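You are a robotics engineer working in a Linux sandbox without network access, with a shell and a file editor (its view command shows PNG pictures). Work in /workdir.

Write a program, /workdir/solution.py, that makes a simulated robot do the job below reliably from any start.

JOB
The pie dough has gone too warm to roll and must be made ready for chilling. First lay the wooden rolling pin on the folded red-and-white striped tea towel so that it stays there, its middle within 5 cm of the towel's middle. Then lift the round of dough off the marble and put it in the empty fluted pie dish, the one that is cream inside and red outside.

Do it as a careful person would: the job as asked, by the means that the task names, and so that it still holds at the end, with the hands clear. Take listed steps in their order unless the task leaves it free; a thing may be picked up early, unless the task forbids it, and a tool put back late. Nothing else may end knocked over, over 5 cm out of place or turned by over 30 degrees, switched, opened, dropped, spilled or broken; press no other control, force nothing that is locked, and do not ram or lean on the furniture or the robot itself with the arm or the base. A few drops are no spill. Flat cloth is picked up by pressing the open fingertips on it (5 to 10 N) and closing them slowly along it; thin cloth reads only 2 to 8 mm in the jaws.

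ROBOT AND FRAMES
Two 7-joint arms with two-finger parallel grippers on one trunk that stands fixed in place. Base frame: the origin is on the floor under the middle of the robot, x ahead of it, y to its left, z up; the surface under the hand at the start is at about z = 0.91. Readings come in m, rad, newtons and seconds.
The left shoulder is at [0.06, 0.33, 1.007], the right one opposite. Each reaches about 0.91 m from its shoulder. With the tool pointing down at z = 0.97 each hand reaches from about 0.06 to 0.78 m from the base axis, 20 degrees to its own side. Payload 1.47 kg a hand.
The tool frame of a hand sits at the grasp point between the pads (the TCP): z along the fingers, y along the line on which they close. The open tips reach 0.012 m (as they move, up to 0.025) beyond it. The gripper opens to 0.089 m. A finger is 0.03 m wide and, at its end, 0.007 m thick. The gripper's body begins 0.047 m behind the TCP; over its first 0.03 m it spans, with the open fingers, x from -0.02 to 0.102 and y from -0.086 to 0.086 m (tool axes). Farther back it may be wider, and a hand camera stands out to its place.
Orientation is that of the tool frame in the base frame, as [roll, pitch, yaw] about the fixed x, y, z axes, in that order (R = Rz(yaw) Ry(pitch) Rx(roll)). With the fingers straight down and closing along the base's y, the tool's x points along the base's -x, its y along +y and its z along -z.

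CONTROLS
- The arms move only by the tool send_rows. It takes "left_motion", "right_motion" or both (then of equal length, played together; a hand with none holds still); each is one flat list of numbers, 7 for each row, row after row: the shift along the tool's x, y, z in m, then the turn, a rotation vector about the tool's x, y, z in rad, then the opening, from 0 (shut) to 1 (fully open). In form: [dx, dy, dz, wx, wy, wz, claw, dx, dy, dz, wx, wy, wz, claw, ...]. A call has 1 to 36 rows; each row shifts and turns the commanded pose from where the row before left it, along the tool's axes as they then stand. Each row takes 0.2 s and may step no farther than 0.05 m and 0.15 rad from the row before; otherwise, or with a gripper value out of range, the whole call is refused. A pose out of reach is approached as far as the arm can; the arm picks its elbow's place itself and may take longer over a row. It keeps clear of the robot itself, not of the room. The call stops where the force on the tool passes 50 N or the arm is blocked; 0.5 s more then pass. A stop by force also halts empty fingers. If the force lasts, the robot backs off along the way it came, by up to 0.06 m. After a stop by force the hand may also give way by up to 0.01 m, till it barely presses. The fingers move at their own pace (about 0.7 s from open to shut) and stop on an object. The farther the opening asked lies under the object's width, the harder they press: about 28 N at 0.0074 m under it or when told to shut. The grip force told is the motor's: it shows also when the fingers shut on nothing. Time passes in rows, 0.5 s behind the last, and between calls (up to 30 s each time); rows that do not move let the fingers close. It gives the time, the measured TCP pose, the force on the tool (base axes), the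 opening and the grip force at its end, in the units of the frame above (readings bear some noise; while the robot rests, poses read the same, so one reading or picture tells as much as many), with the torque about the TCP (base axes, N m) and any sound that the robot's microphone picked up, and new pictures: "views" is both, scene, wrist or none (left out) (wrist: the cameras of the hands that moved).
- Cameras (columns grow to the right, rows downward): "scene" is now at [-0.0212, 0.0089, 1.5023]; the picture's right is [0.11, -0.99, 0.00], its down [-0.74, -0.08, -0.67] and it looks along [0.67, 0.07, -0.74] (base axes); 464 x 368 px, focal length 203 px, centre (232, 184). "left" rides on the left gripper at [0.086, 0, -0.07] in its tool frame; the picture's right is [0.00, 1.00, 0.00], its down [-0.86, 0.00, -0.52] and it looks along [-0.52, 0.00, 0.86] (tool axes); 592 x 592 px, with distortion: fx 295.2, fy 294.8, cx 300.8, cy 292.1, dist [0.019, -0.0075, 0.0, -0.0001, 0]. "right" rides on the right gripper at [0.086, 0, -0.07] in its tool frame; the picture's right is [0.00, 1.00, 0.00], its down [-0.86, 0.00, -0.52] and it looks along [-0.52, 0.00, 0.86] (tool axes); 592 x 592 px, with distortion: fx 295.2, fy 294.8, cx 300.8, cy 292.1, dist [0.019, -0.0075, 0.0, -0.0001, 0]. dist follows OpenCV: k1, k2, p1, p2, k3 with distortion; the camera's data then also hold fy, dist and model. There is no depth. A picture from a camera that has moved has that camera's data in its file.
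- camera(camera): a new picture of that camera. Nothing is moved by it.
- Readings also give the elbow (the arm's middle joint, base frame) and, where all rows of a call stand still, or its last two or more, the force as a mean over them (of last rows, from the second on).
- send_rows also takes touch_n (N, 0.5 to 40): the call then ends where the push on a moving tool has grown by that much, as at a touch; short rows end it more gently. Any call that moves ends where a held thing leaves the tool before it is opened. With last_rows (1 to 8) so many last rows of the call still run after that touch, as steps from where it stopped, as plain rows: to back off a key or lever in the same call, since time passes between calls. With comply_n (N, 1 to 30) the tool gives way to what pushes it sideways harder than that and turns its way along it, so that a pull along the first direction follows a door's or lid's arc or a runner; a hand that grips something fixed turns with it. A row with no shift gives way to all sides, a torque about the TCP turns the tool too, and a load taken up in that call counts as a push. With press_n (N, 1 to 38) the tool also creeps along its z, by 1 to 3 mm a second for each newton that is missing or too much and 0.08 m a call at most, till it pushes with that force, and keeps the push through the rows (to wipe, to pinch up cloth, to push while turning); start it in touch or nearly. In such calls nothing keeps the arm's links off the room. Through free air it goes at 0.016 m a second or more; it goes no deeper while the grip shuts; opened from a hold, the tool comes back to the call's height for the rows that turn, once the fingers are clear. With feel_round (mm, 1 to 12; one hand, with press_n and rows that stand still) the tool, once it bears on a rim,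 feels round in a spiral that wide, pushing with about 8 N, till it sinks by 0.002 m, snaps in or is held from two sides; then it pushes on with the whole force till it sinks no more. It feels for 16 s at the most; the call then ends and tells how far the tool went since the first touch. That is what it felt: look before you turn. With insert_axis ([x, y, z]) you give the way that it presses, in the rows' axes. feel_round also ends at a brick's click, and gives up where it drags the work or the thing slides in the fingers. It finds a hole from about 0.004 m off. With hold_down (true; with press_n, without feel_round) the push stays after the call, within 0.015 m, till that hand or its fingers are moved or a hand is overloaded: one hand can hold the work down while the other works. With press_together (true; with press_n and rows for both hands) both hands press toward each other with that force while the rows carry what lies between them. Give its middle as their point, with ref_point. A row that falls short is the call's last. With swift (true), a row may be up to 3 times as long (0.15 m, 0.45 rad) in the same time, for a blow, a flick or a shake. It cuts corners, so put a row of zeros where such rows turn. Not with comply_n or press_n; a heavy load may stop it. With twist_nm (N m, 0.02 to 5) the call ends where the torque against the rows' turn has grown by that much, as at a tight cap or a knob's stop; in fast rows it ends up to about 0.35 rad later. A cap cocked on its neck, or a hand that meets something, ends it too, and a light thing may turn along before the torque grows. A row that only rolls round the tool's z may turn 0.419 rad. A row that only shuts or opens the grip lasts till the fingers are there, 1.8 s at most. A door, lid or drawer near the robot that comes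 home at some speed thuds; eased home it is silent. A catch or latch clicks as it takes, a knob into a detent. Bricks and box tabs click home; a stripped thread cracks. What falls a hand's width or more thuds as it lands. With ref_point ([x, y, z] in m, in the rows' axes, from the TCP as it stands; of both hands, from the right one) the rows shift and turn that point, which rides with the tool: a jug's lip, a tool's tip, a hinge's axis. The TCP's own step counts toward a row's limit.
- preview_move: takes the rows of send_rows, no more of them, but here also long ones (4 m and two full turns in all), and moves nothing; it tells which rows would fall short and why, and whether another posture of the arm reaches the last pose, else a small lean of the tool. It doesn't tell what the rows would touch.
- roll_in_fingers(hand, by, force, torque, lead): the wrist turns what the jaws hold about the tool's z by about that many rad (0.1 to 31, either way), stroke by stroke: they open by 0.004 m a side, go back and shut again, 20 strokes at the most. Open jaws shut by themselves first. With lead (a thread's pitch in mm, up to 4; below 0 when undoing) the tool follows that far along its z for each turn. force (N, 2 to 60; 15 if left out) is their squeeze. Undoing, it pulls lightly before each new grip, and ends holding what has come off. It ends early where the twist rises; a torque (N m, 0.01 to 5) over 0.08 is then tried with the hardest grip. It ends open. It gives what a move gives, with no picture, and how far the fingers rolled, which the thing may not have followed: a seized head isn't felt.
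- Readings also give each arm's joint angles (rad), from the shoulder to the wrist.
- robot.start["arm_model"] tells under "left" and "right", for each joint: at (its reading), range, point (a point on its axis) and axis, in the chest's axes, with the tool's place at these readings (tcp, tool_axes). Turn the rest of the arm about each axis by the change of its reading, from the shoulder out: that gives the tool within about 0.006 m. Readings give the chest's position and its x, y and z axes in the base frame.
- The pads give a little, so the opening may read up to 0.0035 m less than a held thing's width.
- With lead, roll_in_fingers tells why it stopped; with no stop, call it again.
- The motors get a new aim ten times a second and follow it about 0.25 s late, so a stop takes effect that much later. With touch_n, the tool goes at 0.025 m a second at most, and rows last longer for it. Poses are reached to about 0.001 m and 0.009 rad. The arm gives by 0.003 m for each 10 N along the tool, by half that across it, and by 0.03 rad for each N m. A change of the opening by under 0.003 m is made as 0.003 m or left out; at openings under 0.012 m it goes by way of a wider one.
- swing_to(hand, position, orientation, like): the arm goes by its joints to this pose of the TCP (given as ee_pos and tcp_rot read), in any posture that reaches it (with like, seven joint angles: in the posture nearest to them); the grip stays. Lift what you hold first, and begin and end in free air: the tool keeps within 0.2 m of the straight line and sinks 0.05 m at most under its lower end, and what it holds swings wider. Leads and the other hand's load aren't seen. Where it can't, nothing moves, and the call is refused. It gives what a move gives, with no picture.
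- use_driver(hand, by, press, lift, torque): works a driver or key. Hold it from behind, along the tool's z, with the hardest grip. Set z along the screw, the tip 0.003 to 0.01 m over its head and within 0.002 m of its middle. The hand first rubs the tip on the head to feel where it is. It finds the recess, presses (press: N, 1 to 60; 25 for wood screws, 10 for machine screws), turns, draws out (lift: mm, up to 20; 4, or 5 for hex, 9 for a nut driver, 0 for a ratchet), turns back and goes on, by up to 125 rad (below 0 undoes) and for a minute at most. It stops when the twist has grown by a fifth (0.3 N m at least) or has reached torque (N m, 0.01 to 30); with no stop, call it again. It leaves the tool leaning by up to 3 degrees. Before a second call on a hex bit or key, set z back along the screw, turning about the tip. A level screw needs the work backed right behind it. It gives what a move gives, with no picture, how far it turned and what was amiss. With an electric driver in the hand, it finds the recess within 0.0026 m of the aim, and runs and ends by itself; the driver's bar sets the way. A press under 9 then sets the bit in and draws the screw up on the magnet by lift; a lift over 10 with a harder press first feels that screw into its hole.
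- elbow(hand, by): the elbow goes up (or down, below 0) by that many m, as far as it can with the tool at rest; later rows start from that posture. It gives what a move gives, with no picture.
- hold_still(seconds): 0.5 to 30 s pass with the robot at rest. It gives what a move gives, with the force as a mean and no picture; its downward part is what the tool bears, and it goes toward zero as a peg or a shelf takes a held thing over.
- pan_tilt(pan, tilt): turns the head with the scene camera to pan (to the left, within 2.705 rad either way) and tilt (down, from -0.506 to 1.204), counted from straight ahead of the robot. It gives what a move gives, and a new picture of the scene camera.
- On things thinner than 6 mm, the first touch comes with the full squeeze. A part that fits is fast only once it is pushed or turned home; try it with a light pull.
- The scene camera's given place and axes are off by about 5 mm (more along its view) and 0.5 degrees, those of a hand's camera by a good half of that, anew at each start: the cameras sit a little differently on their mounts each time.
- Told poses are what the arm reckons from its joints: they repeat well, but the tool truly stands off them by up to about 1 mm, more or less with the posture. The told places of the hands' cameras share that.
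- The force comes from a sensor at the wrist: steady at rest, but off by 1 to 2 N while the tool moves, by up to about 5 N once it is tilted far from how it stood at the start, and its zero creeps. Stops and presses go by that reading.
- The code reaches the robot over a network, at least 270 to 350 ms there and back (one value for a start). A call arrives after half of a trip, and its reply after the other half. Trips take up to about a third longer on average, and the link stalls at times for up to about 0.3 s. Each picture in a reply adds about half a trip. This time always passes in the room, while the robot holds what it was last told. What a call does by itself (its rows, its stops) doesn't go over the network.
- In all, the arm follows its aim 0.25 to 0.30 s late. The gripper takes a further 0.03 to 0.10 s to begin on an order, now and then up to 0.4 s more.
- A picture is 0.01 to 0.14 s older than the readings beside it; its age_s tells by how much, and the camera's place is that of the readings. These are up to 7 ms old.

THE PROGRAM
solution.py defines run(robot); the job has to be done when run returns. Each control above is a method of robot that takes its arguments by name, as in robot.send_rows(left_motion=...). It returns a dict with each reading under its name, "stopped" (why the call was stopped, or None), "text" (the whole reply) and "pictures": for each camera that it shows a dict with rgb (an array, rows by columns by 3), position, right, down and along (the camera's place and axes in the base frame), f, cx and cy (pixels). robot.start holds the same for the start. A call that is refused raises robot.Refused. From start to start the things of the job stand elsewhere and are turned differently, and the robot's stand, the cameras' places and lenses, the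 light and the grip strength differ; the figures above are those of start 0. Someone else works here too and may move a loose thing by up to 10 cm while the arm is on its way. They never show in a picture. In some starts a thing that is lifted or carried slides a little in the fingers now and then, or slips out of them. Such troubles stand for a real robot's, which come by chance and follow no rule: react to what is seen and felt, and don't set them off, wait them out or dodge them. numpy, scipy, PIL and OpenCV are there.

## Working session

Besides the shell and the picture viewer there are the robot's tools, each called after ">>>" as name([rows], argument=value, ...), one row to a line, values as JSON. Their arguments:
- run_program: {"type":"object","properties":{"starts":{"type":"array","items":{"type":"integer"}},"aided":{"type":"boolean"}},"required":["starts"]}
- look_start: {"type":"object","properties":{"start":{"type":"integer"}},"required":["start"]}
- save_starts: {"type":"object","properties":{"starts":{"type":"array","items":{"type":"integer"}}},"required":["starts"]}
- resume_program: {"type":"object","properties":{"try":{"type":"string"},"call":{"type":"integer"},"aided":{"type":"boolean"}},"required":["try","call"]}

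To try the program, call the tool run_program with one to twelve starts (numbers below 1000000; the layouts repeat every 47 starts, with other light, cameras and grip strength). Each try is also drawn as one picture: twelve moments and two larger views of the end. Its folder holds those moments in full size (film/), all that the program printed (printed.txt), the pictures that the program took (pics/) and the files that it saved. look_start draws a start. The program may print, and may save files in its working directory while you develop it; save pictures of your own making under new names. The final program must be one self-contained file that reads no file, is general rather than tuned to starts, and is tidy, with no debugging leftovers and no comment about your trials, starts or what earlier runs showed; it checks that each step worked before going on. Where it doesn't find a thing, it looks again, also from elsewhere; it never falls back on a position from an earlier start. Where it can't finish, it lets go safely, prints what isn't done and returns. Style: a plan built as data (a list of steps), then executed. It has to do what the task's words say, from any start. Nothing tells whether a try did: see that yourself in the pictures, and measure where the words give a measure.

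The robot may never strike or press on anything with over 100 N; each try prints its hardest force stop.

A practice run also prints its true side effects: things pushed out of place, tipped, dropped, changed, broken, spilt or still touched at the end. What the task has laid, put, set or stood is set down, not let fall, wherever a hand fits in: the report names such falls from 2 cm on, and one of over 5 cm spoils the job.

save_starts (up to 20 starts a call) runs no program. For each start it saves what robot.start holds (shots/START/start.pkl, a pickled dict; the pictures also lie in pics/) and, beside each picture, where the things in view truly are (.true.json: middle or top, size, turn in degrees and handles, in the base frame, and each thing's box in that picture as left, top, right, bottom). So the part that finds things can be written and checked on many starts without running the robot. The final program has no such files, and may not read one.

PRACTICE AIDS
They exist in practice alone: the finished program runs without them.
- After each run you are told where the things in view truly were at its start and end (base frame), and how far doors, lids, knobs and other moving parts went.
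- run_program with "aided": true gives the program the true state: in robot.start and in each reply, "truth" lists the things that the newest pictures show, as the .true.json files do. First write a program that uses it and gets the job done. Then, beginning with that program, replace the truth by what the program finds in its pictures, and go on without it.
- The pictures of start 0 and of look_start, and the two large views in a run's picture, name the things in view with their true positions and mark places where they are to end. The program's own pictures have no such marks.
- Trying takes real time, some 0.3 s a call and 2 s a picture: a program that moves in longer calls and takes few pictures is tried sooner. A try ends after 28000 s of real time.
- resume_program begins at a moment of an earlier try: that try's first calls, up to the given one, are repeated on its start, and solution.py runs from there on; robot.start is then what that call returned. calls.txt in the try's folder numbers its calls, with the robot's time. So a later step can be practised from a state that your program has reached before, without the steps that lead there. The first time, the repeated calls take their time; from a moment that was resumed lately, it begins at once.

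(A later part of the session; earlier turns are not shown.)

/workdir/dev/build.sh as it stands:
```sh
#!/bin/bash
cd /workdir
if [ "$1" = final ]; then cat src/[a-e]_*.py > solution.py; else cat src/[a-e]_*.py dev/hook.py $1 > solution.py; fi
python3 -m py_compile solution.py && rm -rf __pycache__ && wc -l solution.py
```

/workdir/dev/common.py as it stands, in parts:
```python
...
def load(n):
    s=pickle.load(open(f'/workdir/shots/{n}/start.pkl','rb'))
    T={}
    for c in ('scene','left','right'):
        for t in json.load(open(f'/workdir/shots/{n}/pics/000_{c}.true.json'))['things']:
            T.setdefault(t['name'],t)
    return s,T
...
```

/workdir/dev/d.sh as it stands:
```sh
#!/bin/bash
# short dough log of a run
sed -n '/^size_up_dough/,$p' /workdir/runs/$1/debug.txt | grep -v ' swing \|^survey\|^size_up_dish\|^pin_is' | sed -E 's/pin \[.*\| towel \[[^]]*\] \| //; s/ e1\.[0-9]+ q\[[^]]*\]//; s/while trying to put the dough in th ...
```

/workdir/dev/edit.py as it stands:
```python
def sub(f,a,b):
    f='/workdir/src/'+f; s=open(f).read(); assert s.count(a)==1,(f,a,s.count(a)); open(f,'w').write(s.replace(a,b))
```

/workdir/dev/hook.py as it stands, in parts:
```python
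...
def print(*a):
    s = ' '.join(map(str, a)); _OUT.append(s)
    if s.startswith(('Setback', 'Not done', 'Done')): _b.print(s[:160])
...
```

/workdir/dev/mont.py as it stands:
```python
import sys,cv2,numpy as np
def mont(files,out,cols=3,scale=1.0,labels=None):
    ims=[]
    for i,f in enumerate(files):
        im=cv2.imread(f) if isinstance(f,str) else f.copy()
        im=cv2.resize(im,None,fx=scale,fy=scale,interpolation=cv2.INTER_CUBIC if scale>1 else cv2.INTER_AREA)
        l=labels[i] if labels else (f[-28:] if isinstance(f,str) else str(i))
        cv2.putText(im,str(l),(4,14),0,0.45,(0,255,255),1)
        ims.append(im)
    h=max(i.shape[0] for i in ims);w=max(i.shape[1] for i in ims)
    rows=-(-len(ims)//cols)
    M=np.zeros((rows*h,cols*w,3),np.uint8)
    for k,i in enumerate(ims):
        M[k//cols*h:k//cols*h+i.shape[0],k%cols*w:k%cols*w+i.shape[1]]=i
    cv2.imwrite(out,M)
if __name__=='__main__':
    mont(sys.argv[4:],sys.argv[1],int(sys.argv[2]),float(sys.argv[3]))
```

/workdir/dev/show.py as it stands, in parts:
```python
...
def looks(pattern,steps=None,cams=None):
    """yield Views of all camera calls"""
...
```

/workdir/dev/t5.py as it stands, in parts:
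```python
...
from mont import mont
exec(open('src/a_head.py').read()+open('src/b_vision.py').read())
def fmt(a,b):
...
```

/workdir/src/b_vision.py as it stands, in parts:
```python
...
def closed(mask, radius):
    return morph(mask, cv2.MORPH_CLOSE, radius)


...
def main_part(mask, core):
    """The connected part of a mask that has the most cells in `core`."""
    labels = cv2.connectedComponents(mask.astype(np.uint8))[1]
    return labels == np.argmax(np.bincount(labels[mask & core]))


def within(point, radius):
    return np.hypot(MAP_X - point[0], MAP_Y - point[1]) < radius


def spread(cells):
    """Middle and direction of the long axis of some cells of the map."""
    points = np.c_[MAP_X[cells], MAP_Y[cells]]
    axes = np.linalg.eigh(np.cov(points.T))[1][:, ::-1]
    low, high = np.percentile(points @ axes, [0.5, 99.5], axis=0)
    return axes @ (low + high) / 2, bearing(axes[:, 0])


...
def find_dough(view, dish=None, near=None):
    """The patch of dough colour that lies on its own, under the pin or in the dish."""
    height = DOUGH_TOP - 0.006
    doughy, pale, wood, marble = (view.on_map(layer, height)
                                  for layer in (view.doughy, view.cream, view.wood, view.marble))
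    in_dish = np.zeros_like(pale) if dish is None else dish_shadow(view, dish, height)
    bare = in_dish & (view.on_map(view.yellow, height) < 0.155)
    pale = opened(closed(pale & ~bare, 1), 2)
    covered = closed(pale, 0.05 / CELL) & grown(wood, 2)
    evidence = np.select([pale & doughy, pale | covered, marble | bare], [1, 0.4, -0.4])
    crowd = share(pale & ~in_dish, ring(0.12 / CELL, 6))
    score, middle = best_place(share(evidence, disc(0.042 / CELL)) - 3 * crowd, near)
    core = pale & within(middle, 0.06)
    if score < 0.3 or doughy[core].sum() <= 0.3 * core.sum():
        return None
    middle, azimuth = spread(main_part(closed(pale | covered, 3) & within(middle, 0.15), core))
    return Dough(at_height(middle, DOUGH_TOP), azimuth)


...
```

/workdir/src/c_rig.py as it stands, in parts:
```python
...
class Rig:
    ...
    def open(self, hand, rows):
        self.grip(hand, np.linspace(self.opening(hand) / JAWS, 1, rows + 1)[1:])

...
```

```bash
cd /workdir && cat dev/show.py; cd dev && python3 -c "
from PIL import Image
ims=[Image.open(f'../runs/032_start67/pics/{n}.png').convert('RGB') for n in ['073_left','079_left','086_left','091_left','093_left','095_left']]
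W=Image.new('RGB',(592*3,592*2))
for i,im in enumerate(ims): W.paste(im,((i%3)*592,(i//3)*592))
W.save('m2.png')
"; cat ../runs/032_start67/calls.txt | sed -n 60,100p | cut -c1-150
```

```text
import sys,time,os;sys.path.insert(0,'/workdir/dev')
from common import *
from mont import mont
exec(''.join(open(f).read() for f in sorted(glob.glob('/workdir/src/[a-e]_*.py'))))
def colour(v):
    im=np.zeros(v.red.shape+(3,),np.uint8)+60
    for m,c in ((v.dark,(0,0,0)),(v.marble,(170,170,170)),(v.marble&v.dark,(110,110,110)),(v.hidden,(120,0,120)),(v.red,(0,0,255)),(v.wood,(0,110,200)),(v.cream,(200,255,200)),(v.doughy,(0,255,255)),(v.blue,(255,0,0))): im[m]=c
    return im
def looks(pattern,steps=None,cams=None):
    """yield Views of all camera calls"""
    for run in sorted(sum((glob.glob('/workdir/runs/'+p) for p in pattern.split(',')),[])):
        if not os.path.exists(run+'/log.json'): continue
        log=json.load(open(run+'/log.json'));tints={}
        files={c:sorted(glob.glob(run+'/pics/*_%s.png'%c))[1:] for c in ('scene','left','right')}
        for e in log:
            for c in e.get('pics',[]):
                if not files[c]: continue
                f=files[c].pop(0)
                if e['control']!='camera': continue
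                want=(steps is None or e['step'] in steps) and (cams is None or (c=='scene')==(cams=='scene'))
                if not want and c in tints: continue
                p=loadpic(f);g=()
                if c!='scene':
                    H=e['hands'][c];g=gripper_parts(np.array(H[0]),Rotation.from_euler('xyz',H[1]).as_matrix(),H[2])
                v=View(p,tints.get(c),g);tints.setdefault(c,v.tint)
                if not want: continue
                v.rgb=p['rgb'];v.T={k.split()[-1]:t for k,t in e['truth'].items()};v.C={k:np.array(t['centre']) for k,t in v.T.items()}
                v.step=e['step'];v.call=e['call'];v.cam=c;v.run=run.split('/')[-1];v.name='%s@%d'%(v.run.replace('start',''),v.call);v.e=e
                yield v
def true_pin(v):
    t=v.T['pin'];return Pin(np.array(t['centre']),deg(t['yaw']),0.0).toward(1.57)._replace(rise=deg(3.9) if 0.937<t['centre'][2]<0.945 else 0.0)
def show(views,cols=4,scale=.75,out='/workdir/dev/m1.png',raw=True):
    ims=[];labels=[]
    for v in views:
        if raw: ims+=[getattr(v,'drawn',v.rgb)[:,:,::-1].copy()];labels+=[v.name+' '+v.step]
        ims+=[colour(v)];labels+=['' if raw else v.name]
    mont(ims,out,cols,scale,labels)
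if __name__=='__main__':
    names=sys.argv[3:]
    show([v for n in names for v in looks(n.split('@')[0].replace('_','_start')) if v.name==n],int(sys.argv[1]),float(sys.argv[2]))
60 141.3 s swing_to
61 141.6 s camera
62 144.2 s swing_to
63 147.1 s swing_to
64 147.6 s camera
65 150.5 s swing_to
66 152.5 s swing_to
67 152.9 s camera
68 155.3 s swing_to
69 155.6 s camera
70 157.1 s swing_to
71 157.4 s camera
72 158.9 s swing_to
73 159.2 s camera
74 162.7 s send_rows
75 163.1 s camera
76 164.8 s send_rows
77 168.0 s swing_to
78 170.1 s swing_to
79 170.4 s camera
80 174.1 s swing_to
81 176.4 s swing_to
82 176.7 s camera
83 179.1 s swing_to
84 179.4 s camera
85 180.9 s swing_to
86 181.3 s camera
87 182.7 s swing_to
88 183.1 s camera
89 186.7 s send_rows
90 187.0 s camera
91 188.7 s send_rows
92 191.9 s swing_to
```

View /workdir/dev/m2.png

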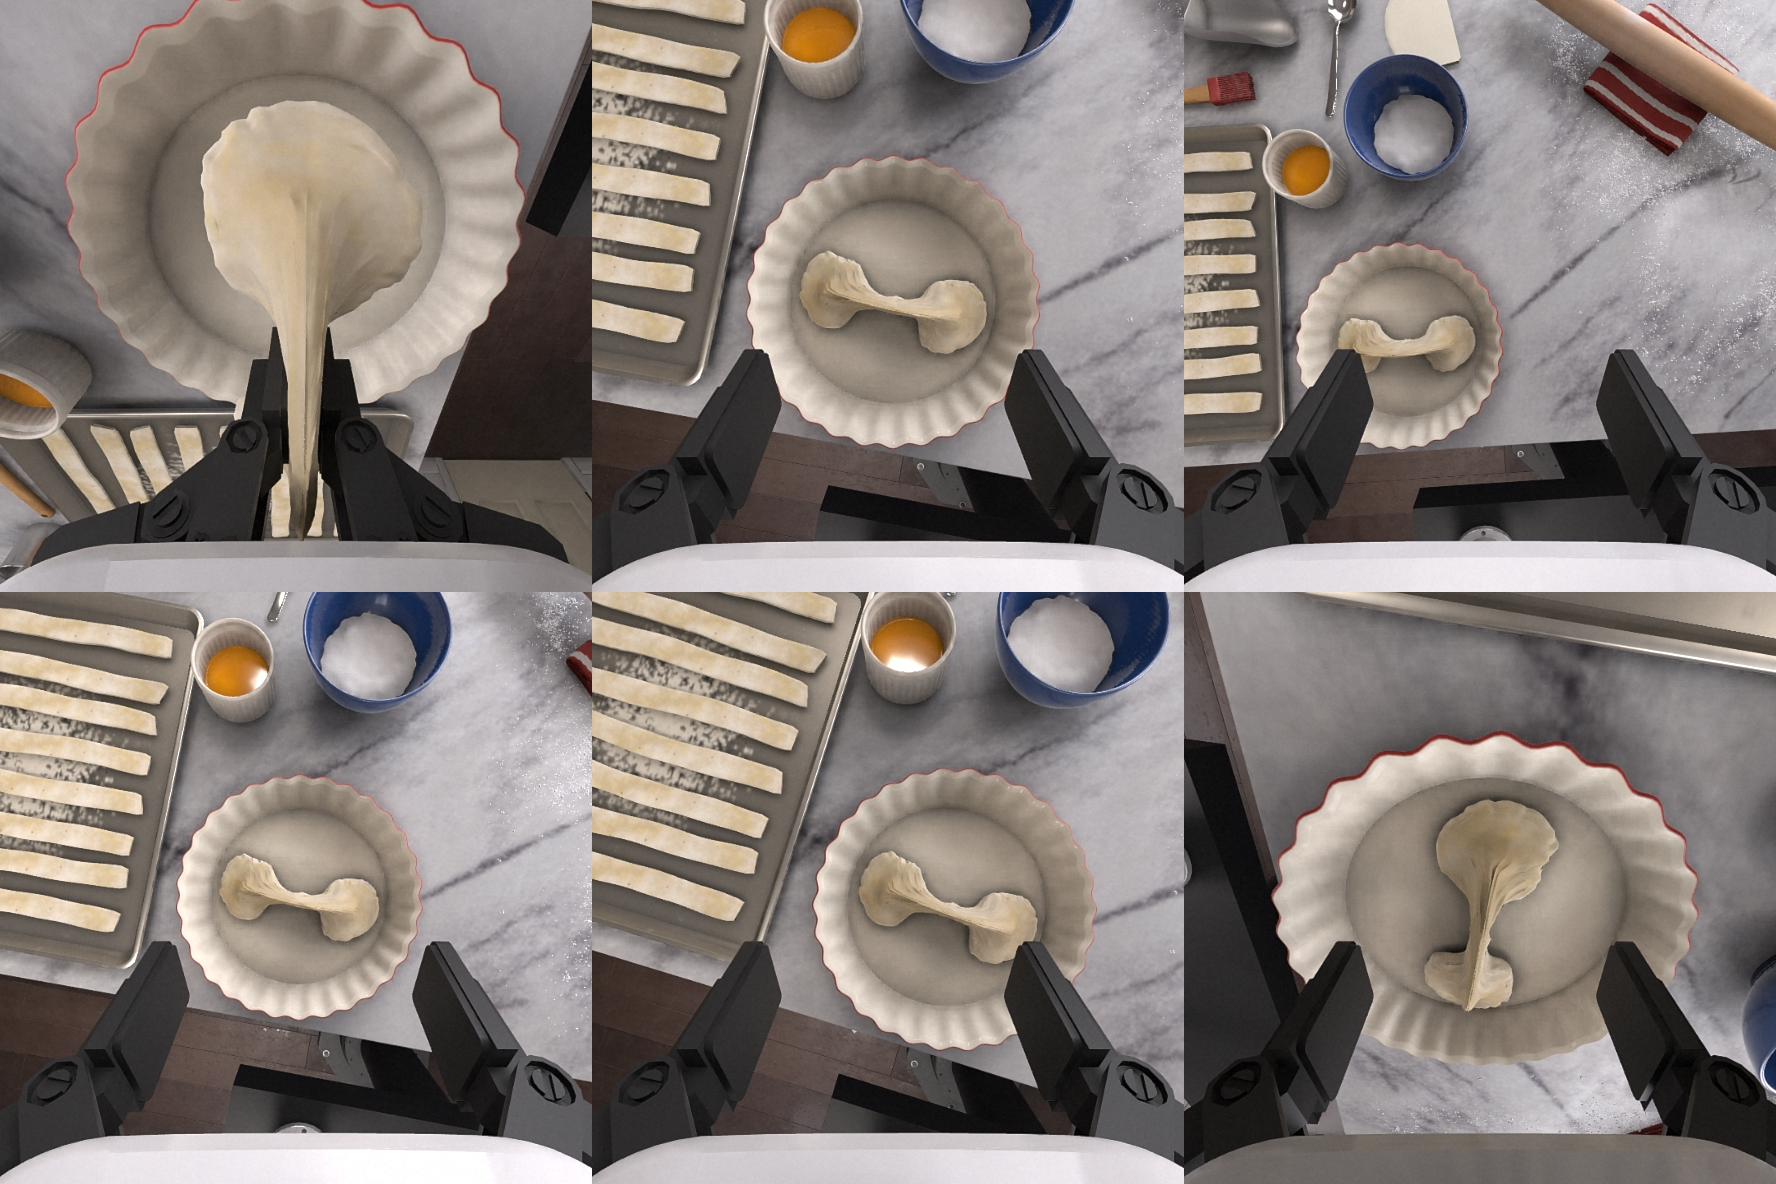

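```bash
cd /workdir/dev && python3 show.py 4 0.75 032_67@61 032_67@69 032_67@73 032_67@75; python3 -c "
from PIL import Image
import glob
ims=[]
for r in sorted(glob.glob('../runs/032_*')):
    import json
    log=json.load(open(r+'/log.json'))
    files={c:sorted(glob.glob(r+'/pics/*_%s.png'%c))[1:] for c in ('scene','left','right')}
    last=None
    for e in log:
        for c in e['pics']:
            f=files[c].pop(0) if files[c] else None
            if e['step']=='dough_is_in_dish' and e['control']=='camera' and c!='scene': last=f
    ims.append(Image.open(last).convert('RGB').resize((444,444)))
W=Image.new('RGB',(444*4,444*3))
for i,im in enumerate(ims): W.paste(im,((i%4)*444,(i//4)*444))
W.save('m2.png')
print(sorted(glob.glob('../runs/032_*')))
"
```

```text
['../runs/032_start47', '../runs/032_start48', '../runs/032_start51', '../runs/032_start58', '../runs/032_start59', '../runs/032_start61', '../runs/032_start63', '../runs/032_start64', '../runs/032_start65', '../runs/032_start66', '../runs/032_start67', '../runs/032_start71']
```

View /workdir/dev/m1.png

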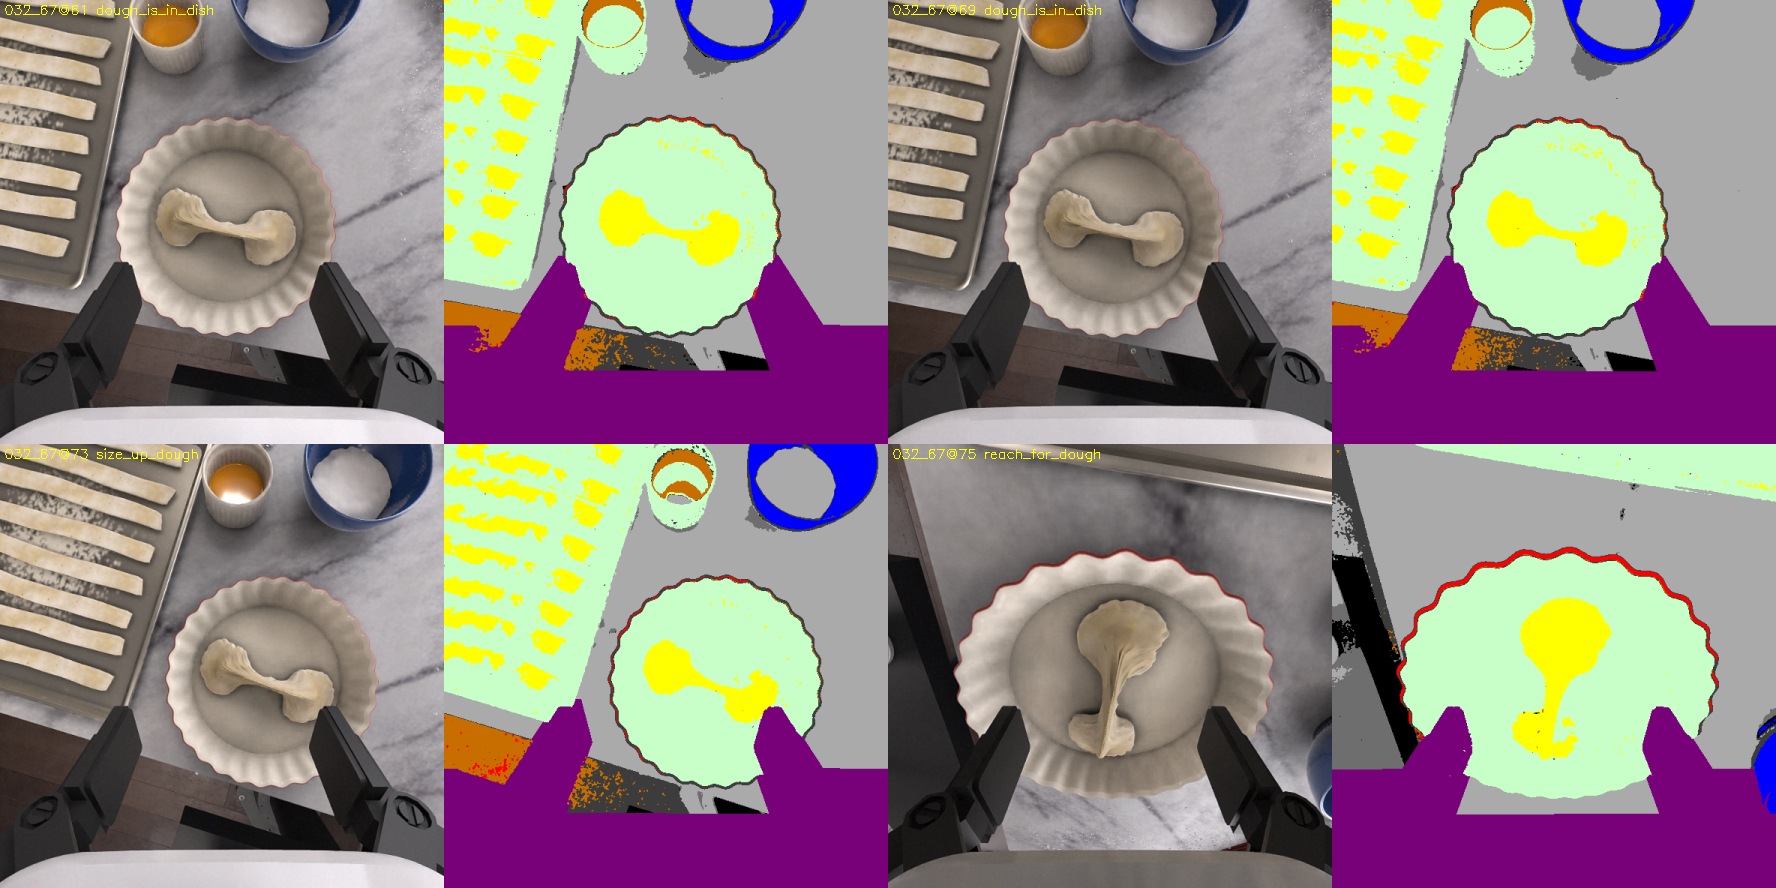

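View /workdir/dev/m2.png

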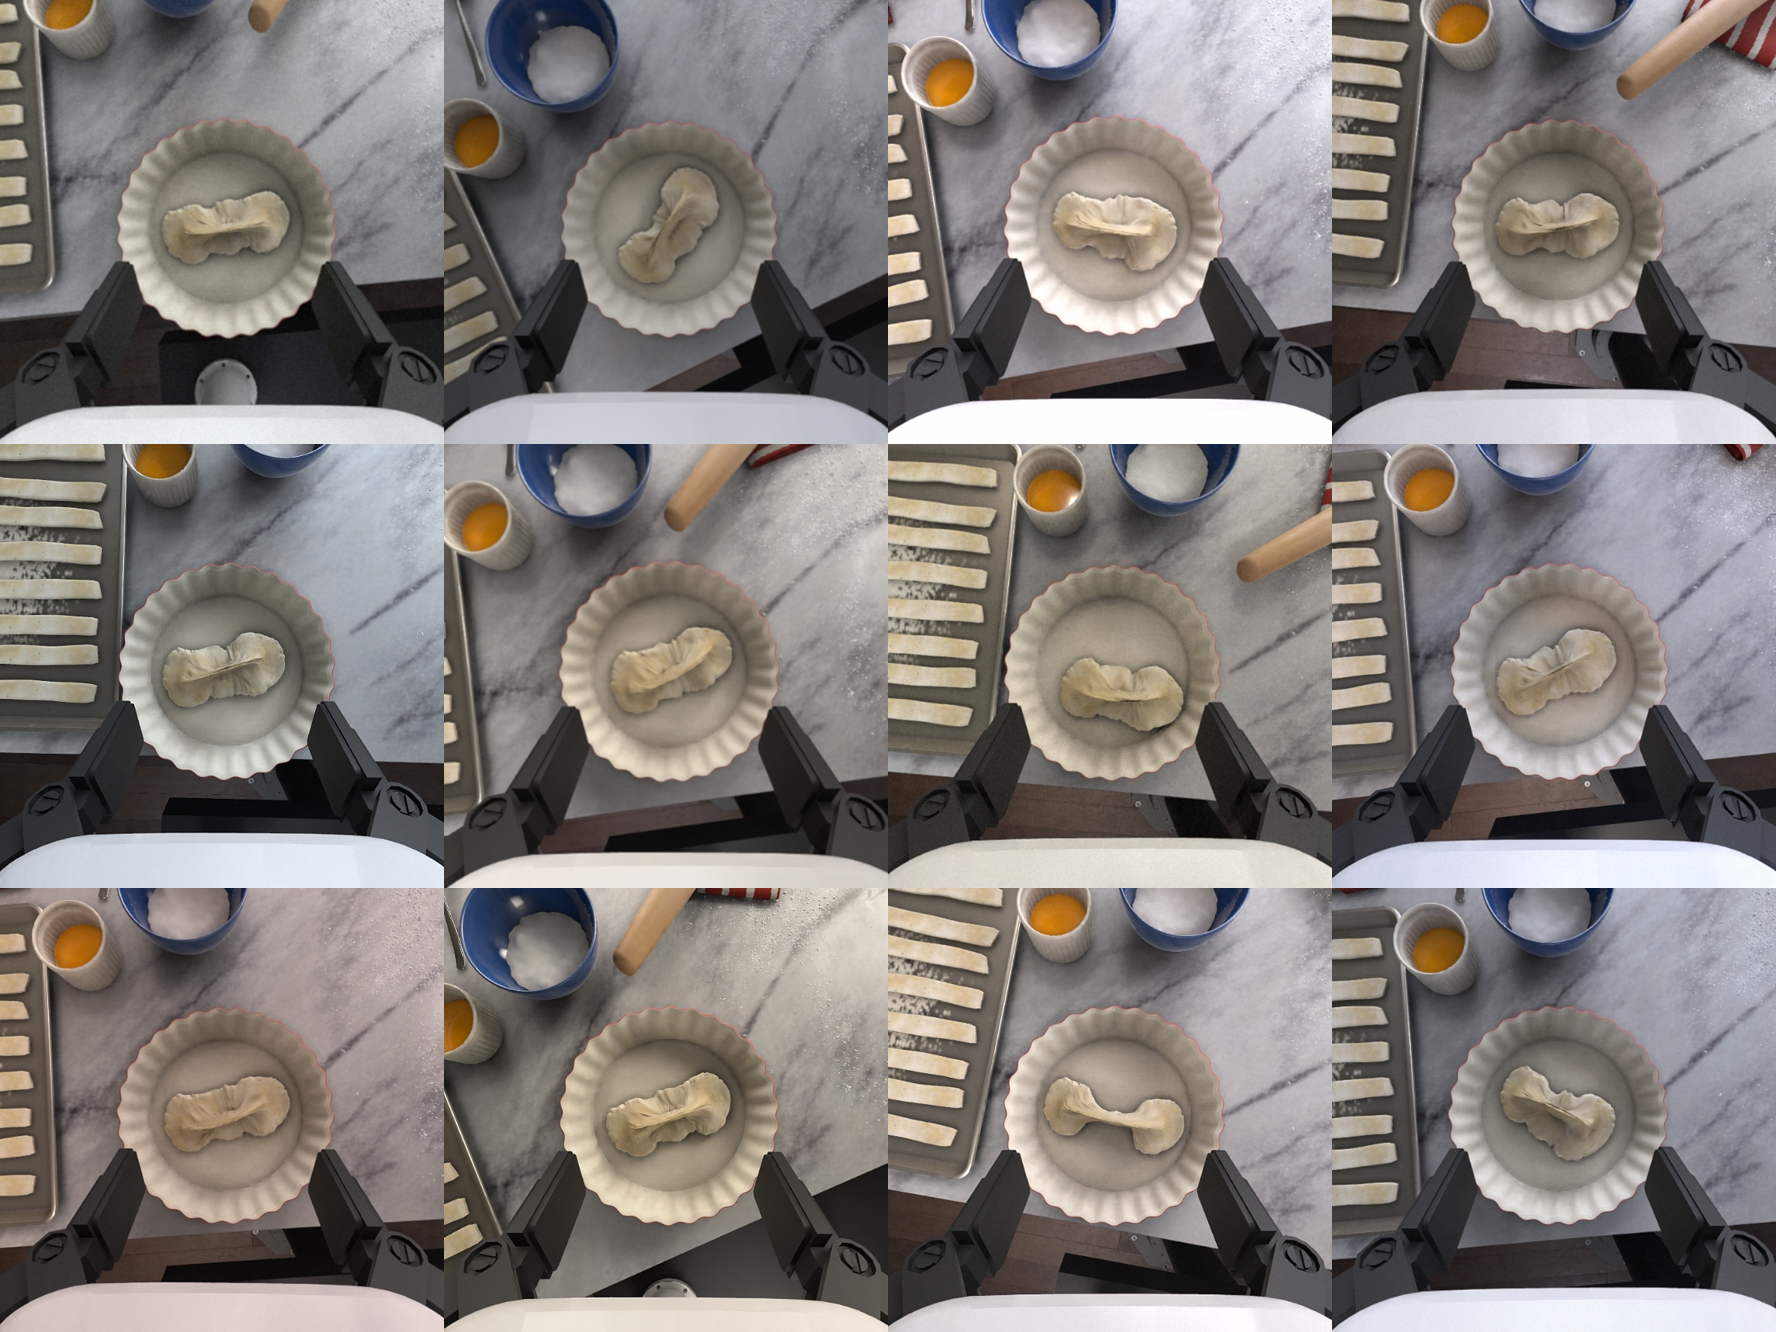

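```bash
cd /workdir && dev/d.sh 032_start63; cat dev/t8.py
```

```text
size_up_dough@30 [0.1s] dough [ 0.662 -0.076  0.928] | dish [0.564 0.376 0.918] | lead 0.03
   31 t 60.2 send_ l p[ 0.642 -0.064  1.027] F[ 0.1 -0.1  0.6] w0.0888 g0.0 
   33 t 65.9 send_ l p[ 0.662 -0.074  0.936] F[0.1 0.1 2.4] w0.0888 g0.4 
reach_for_dough@33 [0.1s] dough [ 0.662 -0.076  0.928] | dish [0.564 0.376 0.918] | pitch 12
   34 t 75.9 send_ l p[ 0.662 -0.075  0.941] F[ 0.3 -0.3  8.3] w0.0084 g17.4 
   35 t 78.9 hold_ l p[ 0.662 -0.075  0.941] F[0.3 0.  8.2] w0.0076 g14.5 
pinch_dough@35 [0.1s] dough [ 0.662 -0.076  0.928] | dish [0.564 0.376 0.918] | pitch 12
   36 t 81.4 send_ l p[ 0.658 -0.072  0.984] F[ 0.1  0.  -2.1] w0.0068 g12.9 
lift_dough@36 [0.0s] dough [ 0.662 -0.076  0.928] | dish [0.564 0.376 0.918] | pitch 12
   37 t 84.9 send_ l p[0.563 0.376 1.045] F[ 0.3 -0.5 -1.9] w0.0064 g11.3 
carry_dough@38 [0.1s] dough [ 0.662 -0.076  0.928] | dish [0.564 0.376 0.918] | pitch 0
   39 t 87.3 send_ l p[0.565 0.377 0.961] F[-0.2  0.7  2.2] w0.0060 g10.8 
   40 t 90.2 send_ l p[0.565 0.377 0.959] F[ 0.1  0.4 -0.9] w0.0884 g0.0 
   41 t 92.0 send_ l p[0.564 0.376 1.08 ] F[0.2 0.  0.2] w0.0884 g0.1 
set_dough_down@41 [0.0s] dough [0.564 0.376 0.959] | dish [0.564 0.376 0.918] | pitch 0
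dough_is_in_dish@43 [0.1s] dough [0.531 0.366 0.928] | dish [0.563 0.377 0.918] | pitch 0
Done.
from show import *
from multiprocessing import Pool
cv2.setNumThreads(1)
pat=sys.argv[1];only=sys.argv[2].split(',') if len(sys.argv)>2 else None
def err(e,c): return None if e is None else np.round(1000*(getattr(e,'middle',e)-c)).astype(int)[:2]
_bp=best_place;SCORES=[]
def best_place(*a):
    r=_bp(*a);SCORES.append(r[0]);return r
import show as _s;_s.best_place=best_place
def shot_views(n):
    s,T=load(n);p=s['pictures']['scene'];v=View(p);v.rgb=p['rgb'];v.T={k.split()[-1]:t for k,t in T.items() if k in('rolling pin','folded tea towel','pie dough','pie dish')}
    v.C={k:np.array(t['centre']) for k,t in v.T.items()};v.cam='scene';v.step='shot';v.name='s%d'%n
    return [v] if len(v.C)==4 else []
def work(src):
    R=[]
    def rec(key,v,e,c,tol):
        d=err(e,c);R.append((key,v.name,d,d is None or np.hypot(*d[:2])>tol,max(SCORES,default=0)));SCORES.clear();return e
    for v in (shot_views(src) if isinstance(src,int) else looks(src,only)):
        C=v.C;near={k:c+np.array([.012,-.012,0]) for k,c in C.items()}
        dishT=at_height(C['dish'],DISH_FLOOR);SCORES.clear()
        if v.cam=='scene':
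            stage='S' if v.step=='shot' else '0' if apart(C['pin'],C['towel'])>.1 else '1' if apart(C['dough'],C['dish'])>.1 else '2'
            dish=rec('scene%s dish'%stage,v,find_dish(v),C['dish'],40)
            rec('scene%s towel'%stage,v,find_towel(v),C['towel'],45)
            rec('scene%s dough'%stage,v,find_dough(v,dish),C['dough'],55);rec('scene%s pin'%stage,v,find_pin(v),C['pin'],60)
        elif v.step in ('size_up_pin','pin_is_laid','reach_for_pin'):
            if v.step=='pin_is_laid': rec(v.step+' towel',v,find_towel(v,near['towel'],0.35),C['towel'],12)
            if v.step=='size_up_pin': rec(v.step+' dough',v,find_dough(v,dishT),C['dough'],12)
            g=find_pin(v,near['pin']) if v.step!='reach_for_pin' else true_pin(v)._replace(middle=C['pin']+[.005,.005,0])
            p=g and fit_pin(v,g,Dough(C['dough'],0),C['towel'])
            rec(v.step+' pin',v,p,C['pin'],12)
            if p: R.append((v.step+' az,rise',v.name,np.round([np.degrees(wrap(p.toward(1.57).azimuth-true_pin(v).azimuth)),np.degrees(p.toward(1.57).rise)],1),False,0))
        elif v.step=='size_up_towel': rec(v.step,v,find_towel(v,near['towel']),C['towel'],10)
        elif v.step=='size_up_dish': rec(v.step,v,find_dish(v,near['dish']),C['dish'],10)
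        elif v.step=='carry_pin': rec(v.step+' towel',v,find_towel(v,near['towel'],0.2),C['towel'],18)
        elif v.step in ('size_up_dough','reach_for_dough'): rec(v.step+' dough',v,find_dough(v,dishT,near['dough']),C['dough'],8)
        elif v.step=='carry_dough': rec(v.step+' dish',v,find_dish(v,near['dish'],.25),C['dish'],15)
        elif v.step=='dough_is_in_dish':
            dish=rec(v.step+' dish',v,find_dish(v,near['dish'],.4),C['dish'],12);rec(v.step+' dough',v,find_dough(v,dish,dish),C['dough'],15)
    return R
if __name__=='__main__':
    srcs=[]
    for p in pat.split(','):
        srcs+=starts() if p=='shots' else [r.split('/')[-1] for r in sorted(glob.glob('/workdir/runs/'+p))]
    S={}
    for R in Pool(os.cpu_count()).map(work,srcs):
        for k,*e in R: S.setdefault(k,[]).append(e)
    for k in sorted(S):
        good=np.array([e[1] for e in S[k] if not e[2]],float);sc=[e[3] for e in S[k] if not e[2]]
        print('%-22s n%3d'%(k,len(S[k])),*(['mean',good.mean(0).round(0),'max',np.abs(good).max(0),'score %.2f..%.2f'%(min(sc),np.median(sc))] if len(good) else []),' '.join('%s%s(%.2f)'%(n,d if d is not None else '-',s) for n,d,b,s in S[k] if b))
```

View /workdir/runs/032_start63/film.png

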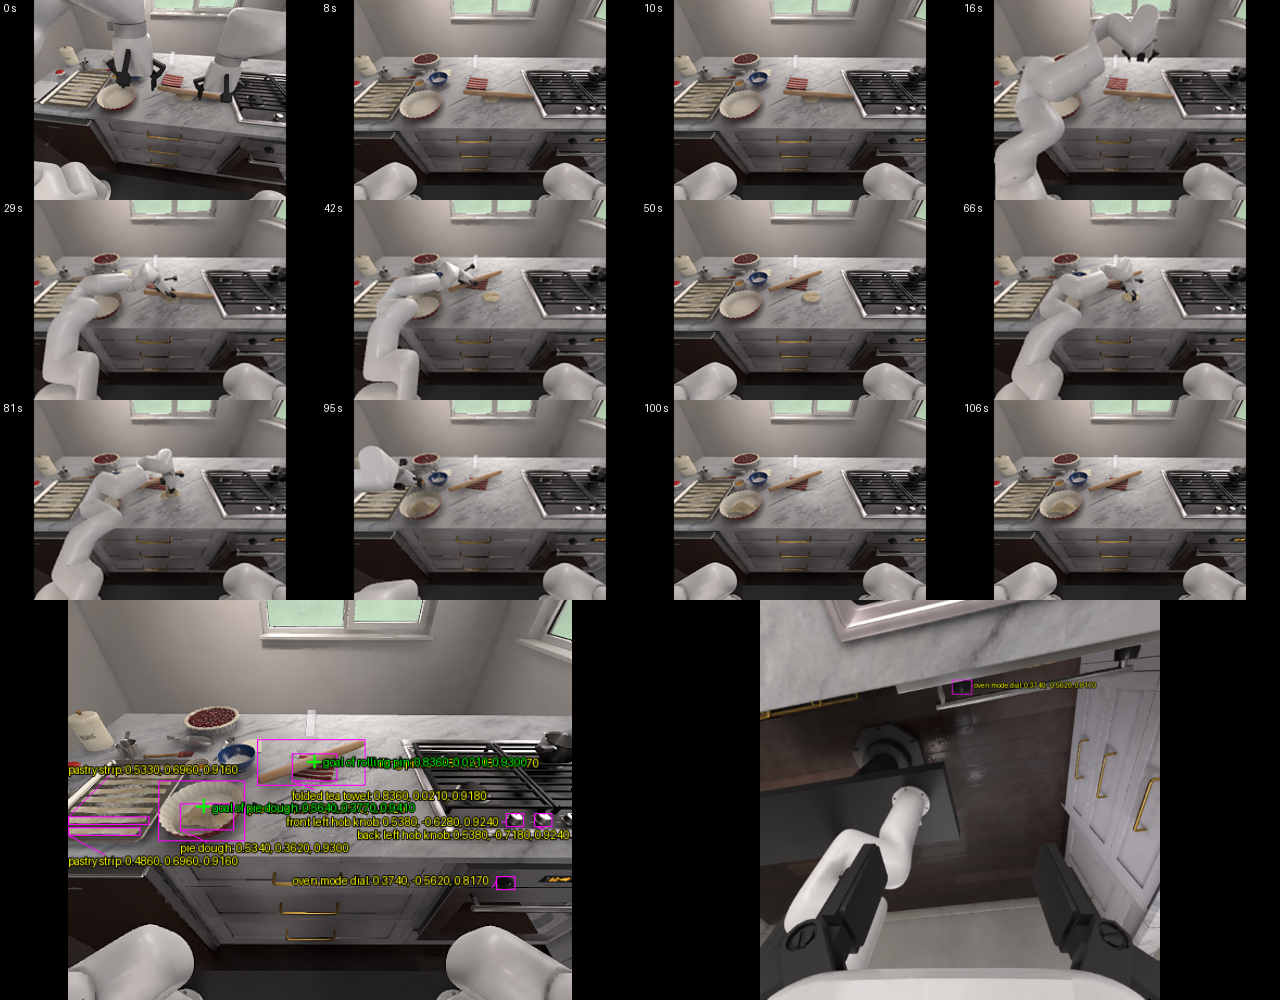

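```bash
cd /workdir/dev && python3 t8.py '023*,030*,031*,shots' > /tmp/before.txt; python3 - <<'E'
from edit import sub
sub('b_vision.py','''    middle, azimuth = spread(main_part(closed(pale | covered, 3) & within(middle, 0.15), core))
''','''    lumps, necks = closed(pale | covered, 3), closed(doughy & ~bare, 1)
    middle, azimuth = spread(lumps & main_part((lumps | necks) & within(middle, 0.15), core))
''')
E
python3 t8.py '023*,030*,031*,shots' > /tmp/after.txt; diff /tmp/before.txt /tmp/after.txt; grep dough /tmp/after.txt
cat > t13.py <<'E'
from show import *
for v in looks('032*',['dough_is_in_dish','size_up_dough','reach_for_dough']):
    if v.cam=='scene': continue
    L=[l for l in open('/workdir/runs/'+v.run+'/debug.txt') if l.startswith(v.step+'@')]
    import re
    l=min(L,key=lambda l:abs(int(l.split('@')[1].split()[0])-v.call))
    g=lambda k:np.array([float(x) for x in re.search(k+r' \[([^\]]*)\]',l).group(1).split()])
    d=find_dough(v,g('dish'),g('dough'))
    print(v.name,v.step,None if d is None else np.round(1000*(d.middle-g('dough'))[:2]))
E
python3 t13.py
```

```text
carry_dough dish       n 15 mean [-1.  1.] max [5. 9.] score 0.46..0.60 
dough_is_in_dish dish  n 15 mean [-1.  0.] max [5. 4.] score 0.68..0.74 
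dough_is_in_dish dough n 15 mean [-2.  1.] max [8. 6.] score 0.79..0.92 
reach_for_dough dough  n 18 mean [-1. -1.] max [4. 5.] score 0.93..0.96 
scene0 dough           n 40 mean [-33.   5.] max [44. 14.] score 0.39..0.64 031_68@4[-57  22](0.49) 031_68@6[-54  16](0.62)
scene1 dough           n 18 mean [ 0. -0.] max [18. 10.] score 0.95..0.99 
scene2 dough           n 15 mean [11.  9.] max [24. 18.] score 0.85..0.97 
sceneS dough           n 29 mean [-33.   4.] max [46. 16.] score 0.39..0.63 
size_up_dough dough    n 18 mean [-1.  0.] max [4. 4.] score 0.95..0.97 
size_up_pin dough      n 21 mean [1. 0.] max [4. 5.] score 0.42..0.62 
032_47@30 size_up_dough [-0. -0.]
032_47@32 reach_for_dough [0. 2.]
032_47@43 dough_is_in_dish [ 0. -0.]
032_48@31 size_up_dough [ 0. -0.]
032_48@33 reach_for_dough [-0. -5.]
032_48@45 dough_is_in_dish [ 0. -0.]
032_51@31 size_up_dough [-0.  0.]
032_51@33 reach_for_dough [-2. -3.]
032_51@45 dough_is_in_dish [ 0. -0.]
032_58@30 size_up_dough [-0. -0.]
032_58@32 reach_for_dough [-0. -1.]
032_58@43 dough_is_in_dish [-0.  0.]
032_59@30 size_up_dough [-0.  0.]
032_59@32 reach_for_dough [-1. -3.]
032_59@43 dough_is_in_dish [ 0. -0.]
032_61@30 size_up_dough [ 0. -0.]
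032_61@32 reach_for_dough [-0. -0.]
032_61@43 dough_is_in_dish [0. 0.]
032_63@30 size_up_dough [ 0. -0.]
032_63@32 reach_for_dough [ 0. -4.]
032_63@43 dough_is_in_dish [-0.  0.]
032_64@30 size_up_dough [-0.  0.]
032_64@32 reach_for_dough [-0. -0.]
032_64@43 dough_is_in_dish [ 0. -0.]
032_65@30 size_up_dough [-0.  0.]
032_65@32 reach_for_dough [0. 1.]
032_65@43 dough_is_in_dish [-0. -0.]
032_66@32 size_up_dough [-0. -0.]
032_66@34 reach_for_dough [2. 1.]
032_66@45 dough_is_in_dish [0. 0.]
032_67@32 size_up_dough [ 0. -0.]
032_67@34 reach_for_dough [ 2. -2.]
032_67@48 size_up_dough [ 0. -0.]
032_67@50 reach_for_dough [ 2. -1.]
032_67@61 dough_is_in_dish [  0. -55.]
032_67@69 dough_is_in_dish [ -0. -56.]
032_67@73 size_up_dough [ -2. -51.]
032_67@75 reach_for_dough [ -0. -56.]
032_67@84 dough_is_in_dish [  0. -57.]
032_67@88 size_up_dough [ -2. -51.]
032_67@90 reach_for_dough [  0. -55.]
032_71@31 size_up_dough [-0.  0.]
032_71@33 reach_for_dough [-6.  1.]
032_71@45 dough_is_in_dish [0. 0.]
```

```bash
cd /workdir && cat dev/x4.py dev/x3.py && dev/build.sh dev/x4.py
```

```text
# fault injection: drop the dough part-way, about over the rim
_F = {}
def _rnd(job, k):
    return np.random.default_rng(int(abs(job.rig.robot.start["left_ee_pos"][0]) * 1e4) + k).random()
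def _drop_dough(job):
    if not _F.get("dough"):
        _F["dough"] = 1
        way = dough_way(job, bearing(job.rig.pose(job.hand)[1][:, 0])); _STEP[0] = "carry_dough"
        a = job.rig.pose(job.hand)[0]; d = 0.08 + 0.08 * _rnd(job, 2); f = 1 - d / apart(a, job.dish)
        job.rig.move(job.hand, way[:3] + [(at_height(a + f * (at_height(job.dish, 1) - a), DOUGH_CARRY), way[-2][1])]); job.rig.grip(job.hand, [0.3])
        raise Setback("INJECTED dough drop at %.3f from the dish" % d)
PLAN[1].steps.insert(4, _drop_dough)

# fault injection: drop the pin and the dough part-way, once each
_F = {}
def _rnd(job, k):
    return np.random.default_rng(int(abs(job.rig.robot.start["left_ee_pos"][0]) * 1e4) + k).random()
def _drop_pin(job):
    if not _F.get("pin"):
        _F["pin"] = 1
        place = cheapest((e for e in pin_places(job, job.arm, job.pin.azimuth) if can_hold_pin(job.arm, e[1], job.lead)), "x")[1]
        n = 1 + int(_rnd(job, 1) * 6); _STEP[0] = "carry_pin"
        job.rig.move(job.hand, pin_way(job, place)[:n], step=0.025); job.rig.grip(job.hand, [0.6])
        raise Setback("INJECTED pin drop after %d of 7" % n)
def _drop_dough(job):
    if not _F.get("dough"):
        _F["dough"] = 1
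        way = dough_way(job, bearing(job.rig.pose(job.hand)[1][:, 0])); f = 0.4 + 0.5 * _rnd(job, 2); _STEP[0] = "carry_dough"
        a = job.rig.pose(job.hand)[0]
        job.rig.move(job.hand, way[:3] + [(at_height(a + f * (way[-1][0] - a), DOUGH_CARRY), way[-2][1])]); job.rig.grip(job.hand, [0.3])
        raise Setback("INJECTED dough drop at %.2f" % f)
PLAN[0].steps.insert(4, _drop_pin); PLAN[1].steps.insert(4, _drop_dough)
1116 solution.py
```

>>> run_program(starts=[26,27,67,52])

```text
start 26: the program ran to its end; ended at 169 s after 71 calls; force stops 0; side effects: none; picture: runs/033_start26/film.png
truly, at the start (base frame, m): rolling pin middle [0.514, -0.231, 0.942], turned -92.0 degrees; folded tea towel middle [0.821, -0.105, 0.918], turned -118.0 degrees; pie dough middle [0.512, -0.179, 0.918]; pie dish middle [0.346, 0.244, 0.932], turned 175.0 degrees; flour bowl middle [0.68, 0.23, 0.944], turned -90.0 degrees
truly, at the end (base frame, m): rolling pin middle [0.816, -0.102, 0.947], turned -61.0 degrees; folded tea towel middle [0.821, -0.105, 0.918], turned -118.0 degrees; pie dough middle [0.361, 0.24, 0.938]; pie dish middle [0.346, 0.244, 0.932], turned 175.0 degrees; pastry strip middle [0.336, 0.596, 0.916]; pastry strip middle [0.383, 0.596, 0.916]; pastry strip middle [0.427, 0.599, 0.916]; pastry strip middle [0.476, 0.596, 0.916]; front left hob knob middle [0.388, -0.728, 0.924], turned to 0.0 degrees (shut 0.0, open 180.0); baking sheet middle [0.5, 0.598, 0.919], turned 0.0 degrees; pastry strip middle [0.524, 0.593, 0.916]; back left hob knob middle [0.388, -0.818, 0.924], turned to 0.0 degrees (shut 0.0, open 180.0); pastry strip middle [0.576, 0.602, 0.916]
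truly, parts that move: front left hob knob turns from 0 (shut) to 180 (open) degrees: 0 at the start, 0 to 0 on the way, 0 at the end; baking unit top drawer slides from 0 (shut) to 420 (open) mm: 0 at the start, 0 to 0 on the way, 0 at the end; back left hob knob turns from 0 (shut) to 180 (open) degrees: 0 at the start, 0 to 0 on the way, 0 at the end
Setback while trying to put the dough in the pie dish: INJECTED dough drop at 0.149 from the dish.
Done.

start 27: the program ran to its end; ended at 149 s after 68 calls; force stops 0; side effects: none; picture: runs/033_start27/film.png
truly, at the start (base frame, m): rolling pin middle [0.564, -0.081, 0.942], turned -92.0 degrees; folded tea towel middle [0.822, -0.085, 0.918], turned 18.0 degrees; pie dough middle [0.562, -0.029, 0.918]; pie dish middle [0.501, 0.32, 0.932], turned -85.0 degrees
truly, at the end (base frame, m): rolling pin middle [0.818, -0.085, 0.947], turned -122.0 degrees; folded tea towel middle [0.822, -0.085, 0.918], turned 18.0 degrees; pie dough middle [0.501, 0.319, 0.933]; pie dish middle [0.501, 0.32, 0.932], turned -85.0 degrees; front left hob knob middle [0.438, -0.578, 0.924], turned to 0.0 degrees (shut 0.0, open 180.0); back left hob knob middle [0.438, -0.668, 0.924], turned to 0.0 degrees (shut 0.0, open 180.0); pastry strip middle [0.386, 0.746, 0.916]; pastry strip middle [0.433, 0.746, 0.916]; back right hob knob middle [0.438, -0.758, 0.924], turned to 0.0 degrees (shut 0.0, open 180.0); pastry strip middle [0.477, 0.749, 0.916]; oven mode dial middle [0.274, -0.512, 0.817], turned to 0.0 degrees (shut 0.0, open 270.0); pastry strip middle [0.526, 0.746, 0.916]
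truly, parts that move: front left hob knob turns from 0 (shut) to 180 (open) degrees: 0 at the start, 0 to 0 on the way, 0 at the end; oven mode dial turns from 0 (shut) to 270 (open) degrees: 0 at the start, 0 to 0 on the way, 0 at the end; back left hob knob turns from 0 (shut) to 180 (open) degrees: 0 at the start, 0 to 0 on the way, 0 at the end; baking unit top drawer slides from 0 (shut) to 420 (open) mm: 0 at the start, 0 to 0 on the way, 0 at the end; back right hob knob turns from 0 (shut) to 180 (open) degrees: 0 at the start, 0 to 0 on the way, 0 at the end
Setback while trying to put the dough in the pie dish: INJECTED dough drop at 0.138 from the dish.
Done.

start 67: the program ran to its end; ended at 154 s after 69 calls; force stops 0; side effects: none; picture: runs/033_start67/film.png
truly, at the start (base frame, m): rolling pin middle [0.614, -0.081, 0.942], turned -91.0 degrees; folded tea towel middle [0.848, 0.032, 0.918], turned -42.0 degrees; pie dough middle [0.612, -0.029, 0.918]; pie dish middle [0.504, 0.409, 0.932], turned -176.0 degrees
truly, at the end (base frame, m): rolling pin middle [0.849, 0.037, 0.947], turned -127.0 degrees; folded tea towel middle [0.848, 0.032, 0.918], turned -42.0 degrees; pie dough middle [0.5, 0.405, 0.939]; pie dish middle [0.504, 0.409, 0.932], turned -176.0 degrees; front left hob knob middle [0.488, -0.578, 0.924], turned to 0.0 degrees (shut 0.0, open 180.0); back left hob knob middle [0.488, -0.668, 0.924], turned to 0.0 degrees (shut 0.0, open 180.0); pastry strip middle [0.436, 0.746, 0.916]; pastry strip middle [0.483, 0.746, 0.916]; back right hob knob middle [0.488, -0.758, 0.924], turned to 0.0 degrees (shut 0.0, open 180.0); oven mode dial middle [0.324, -0.512, 0.817], turned to 0.0 degrees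 (shut 0.0, open 270.0); pastry strip middle [0.527, 0.749, 0.916]
truly, parts that move: oven mode dial turns from 0 (shut) to 270 (open) degrees: 0 at the start, 0 to 0 on the way, 0 at the end; front left hob knob turns from 0 (shut) to 180 (open) degrees: 0 at the start, 0 to 0 on the way, 0 at the end; back left hob knob turns from 0 (shut) to 180 (open) degrees: 0 at the start, 0 to 0 on the way, 0 at the end; back right hob knob turns from 0 (shut) to 180 (open) degrees: 0 at the start, 0 to 0 on the way, 0 at the end; baking unit top drawer slides from 0 (shut) to 420 (open) mm: 0 at the start, 0 to 0 on the way, 0 at the end
Setback while trying to put the dough in the pie dish: INJECTED dough drop at 0.092 from the dish.
Done.

start 52: the program ran to its end; ended at 166 s after 69 calls; force stops 0; side effects: none; picture: runs/033_start52/film.png
truly, at the start (base frame, m): rolling pin middle [0.564, -0.281, 0.942], turned -92.0 degrees; folded tea towel middle [0.9, -0.272, 0.918], turned 76.0 degrees; pie dough middle [0.562, -0.229, 0.918]; pie dish middle [0.458, 0.137, 0.932], turned 173.0 degrees
truly, at the end (base frame, m): rolling pin middle [0.894, -0.27, 0.947], turned -151.0 degrees; folded tea towel middle [0.9, -0.272, 0.918], turned 76.0 degrees; pie dough middle [0.469, 0.141, 0.938]; pie dish middle [0.458, 0.138, 0.932], turned 174.0 degrees; pastry strip middle [0.386, 0.546, 0.916]; pastry strip middle [0.433, 0.546, 0.916]; pastry strip middle [0.477, 0.549, 0.916]; pastry strip middle [0.526, 0.546, 0.916]; baking sheet middle [0.55, 0.548, 0.919], turned 0.0 degrees; front left hob knob middle [0.438, -0.778, 0.924], turned to 0.0 degrees (shut 0.0, open 180.0); pastry strip middle [0.574, 0.543, 0.916]
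truly, parts that move: front left hob knob turns from 0 (shut) to 180 (open) degrees: 0 at the start, 0 to 0 on the way, 0 at the end; baking unit top drawer slides from 0 (shut) to 420 (open) mm: 0 at the start, 0 to 0 on the way, 0 at the end; baking unit middle drawer slides from 0 (shut) to 420 (open) mm: 0 at the start, 0 to 0 on the way, 0 at the end
Setback while trying to put the dough in the pie dish: INJECTED dough drop at 0.150 from the dish.
Done.
```

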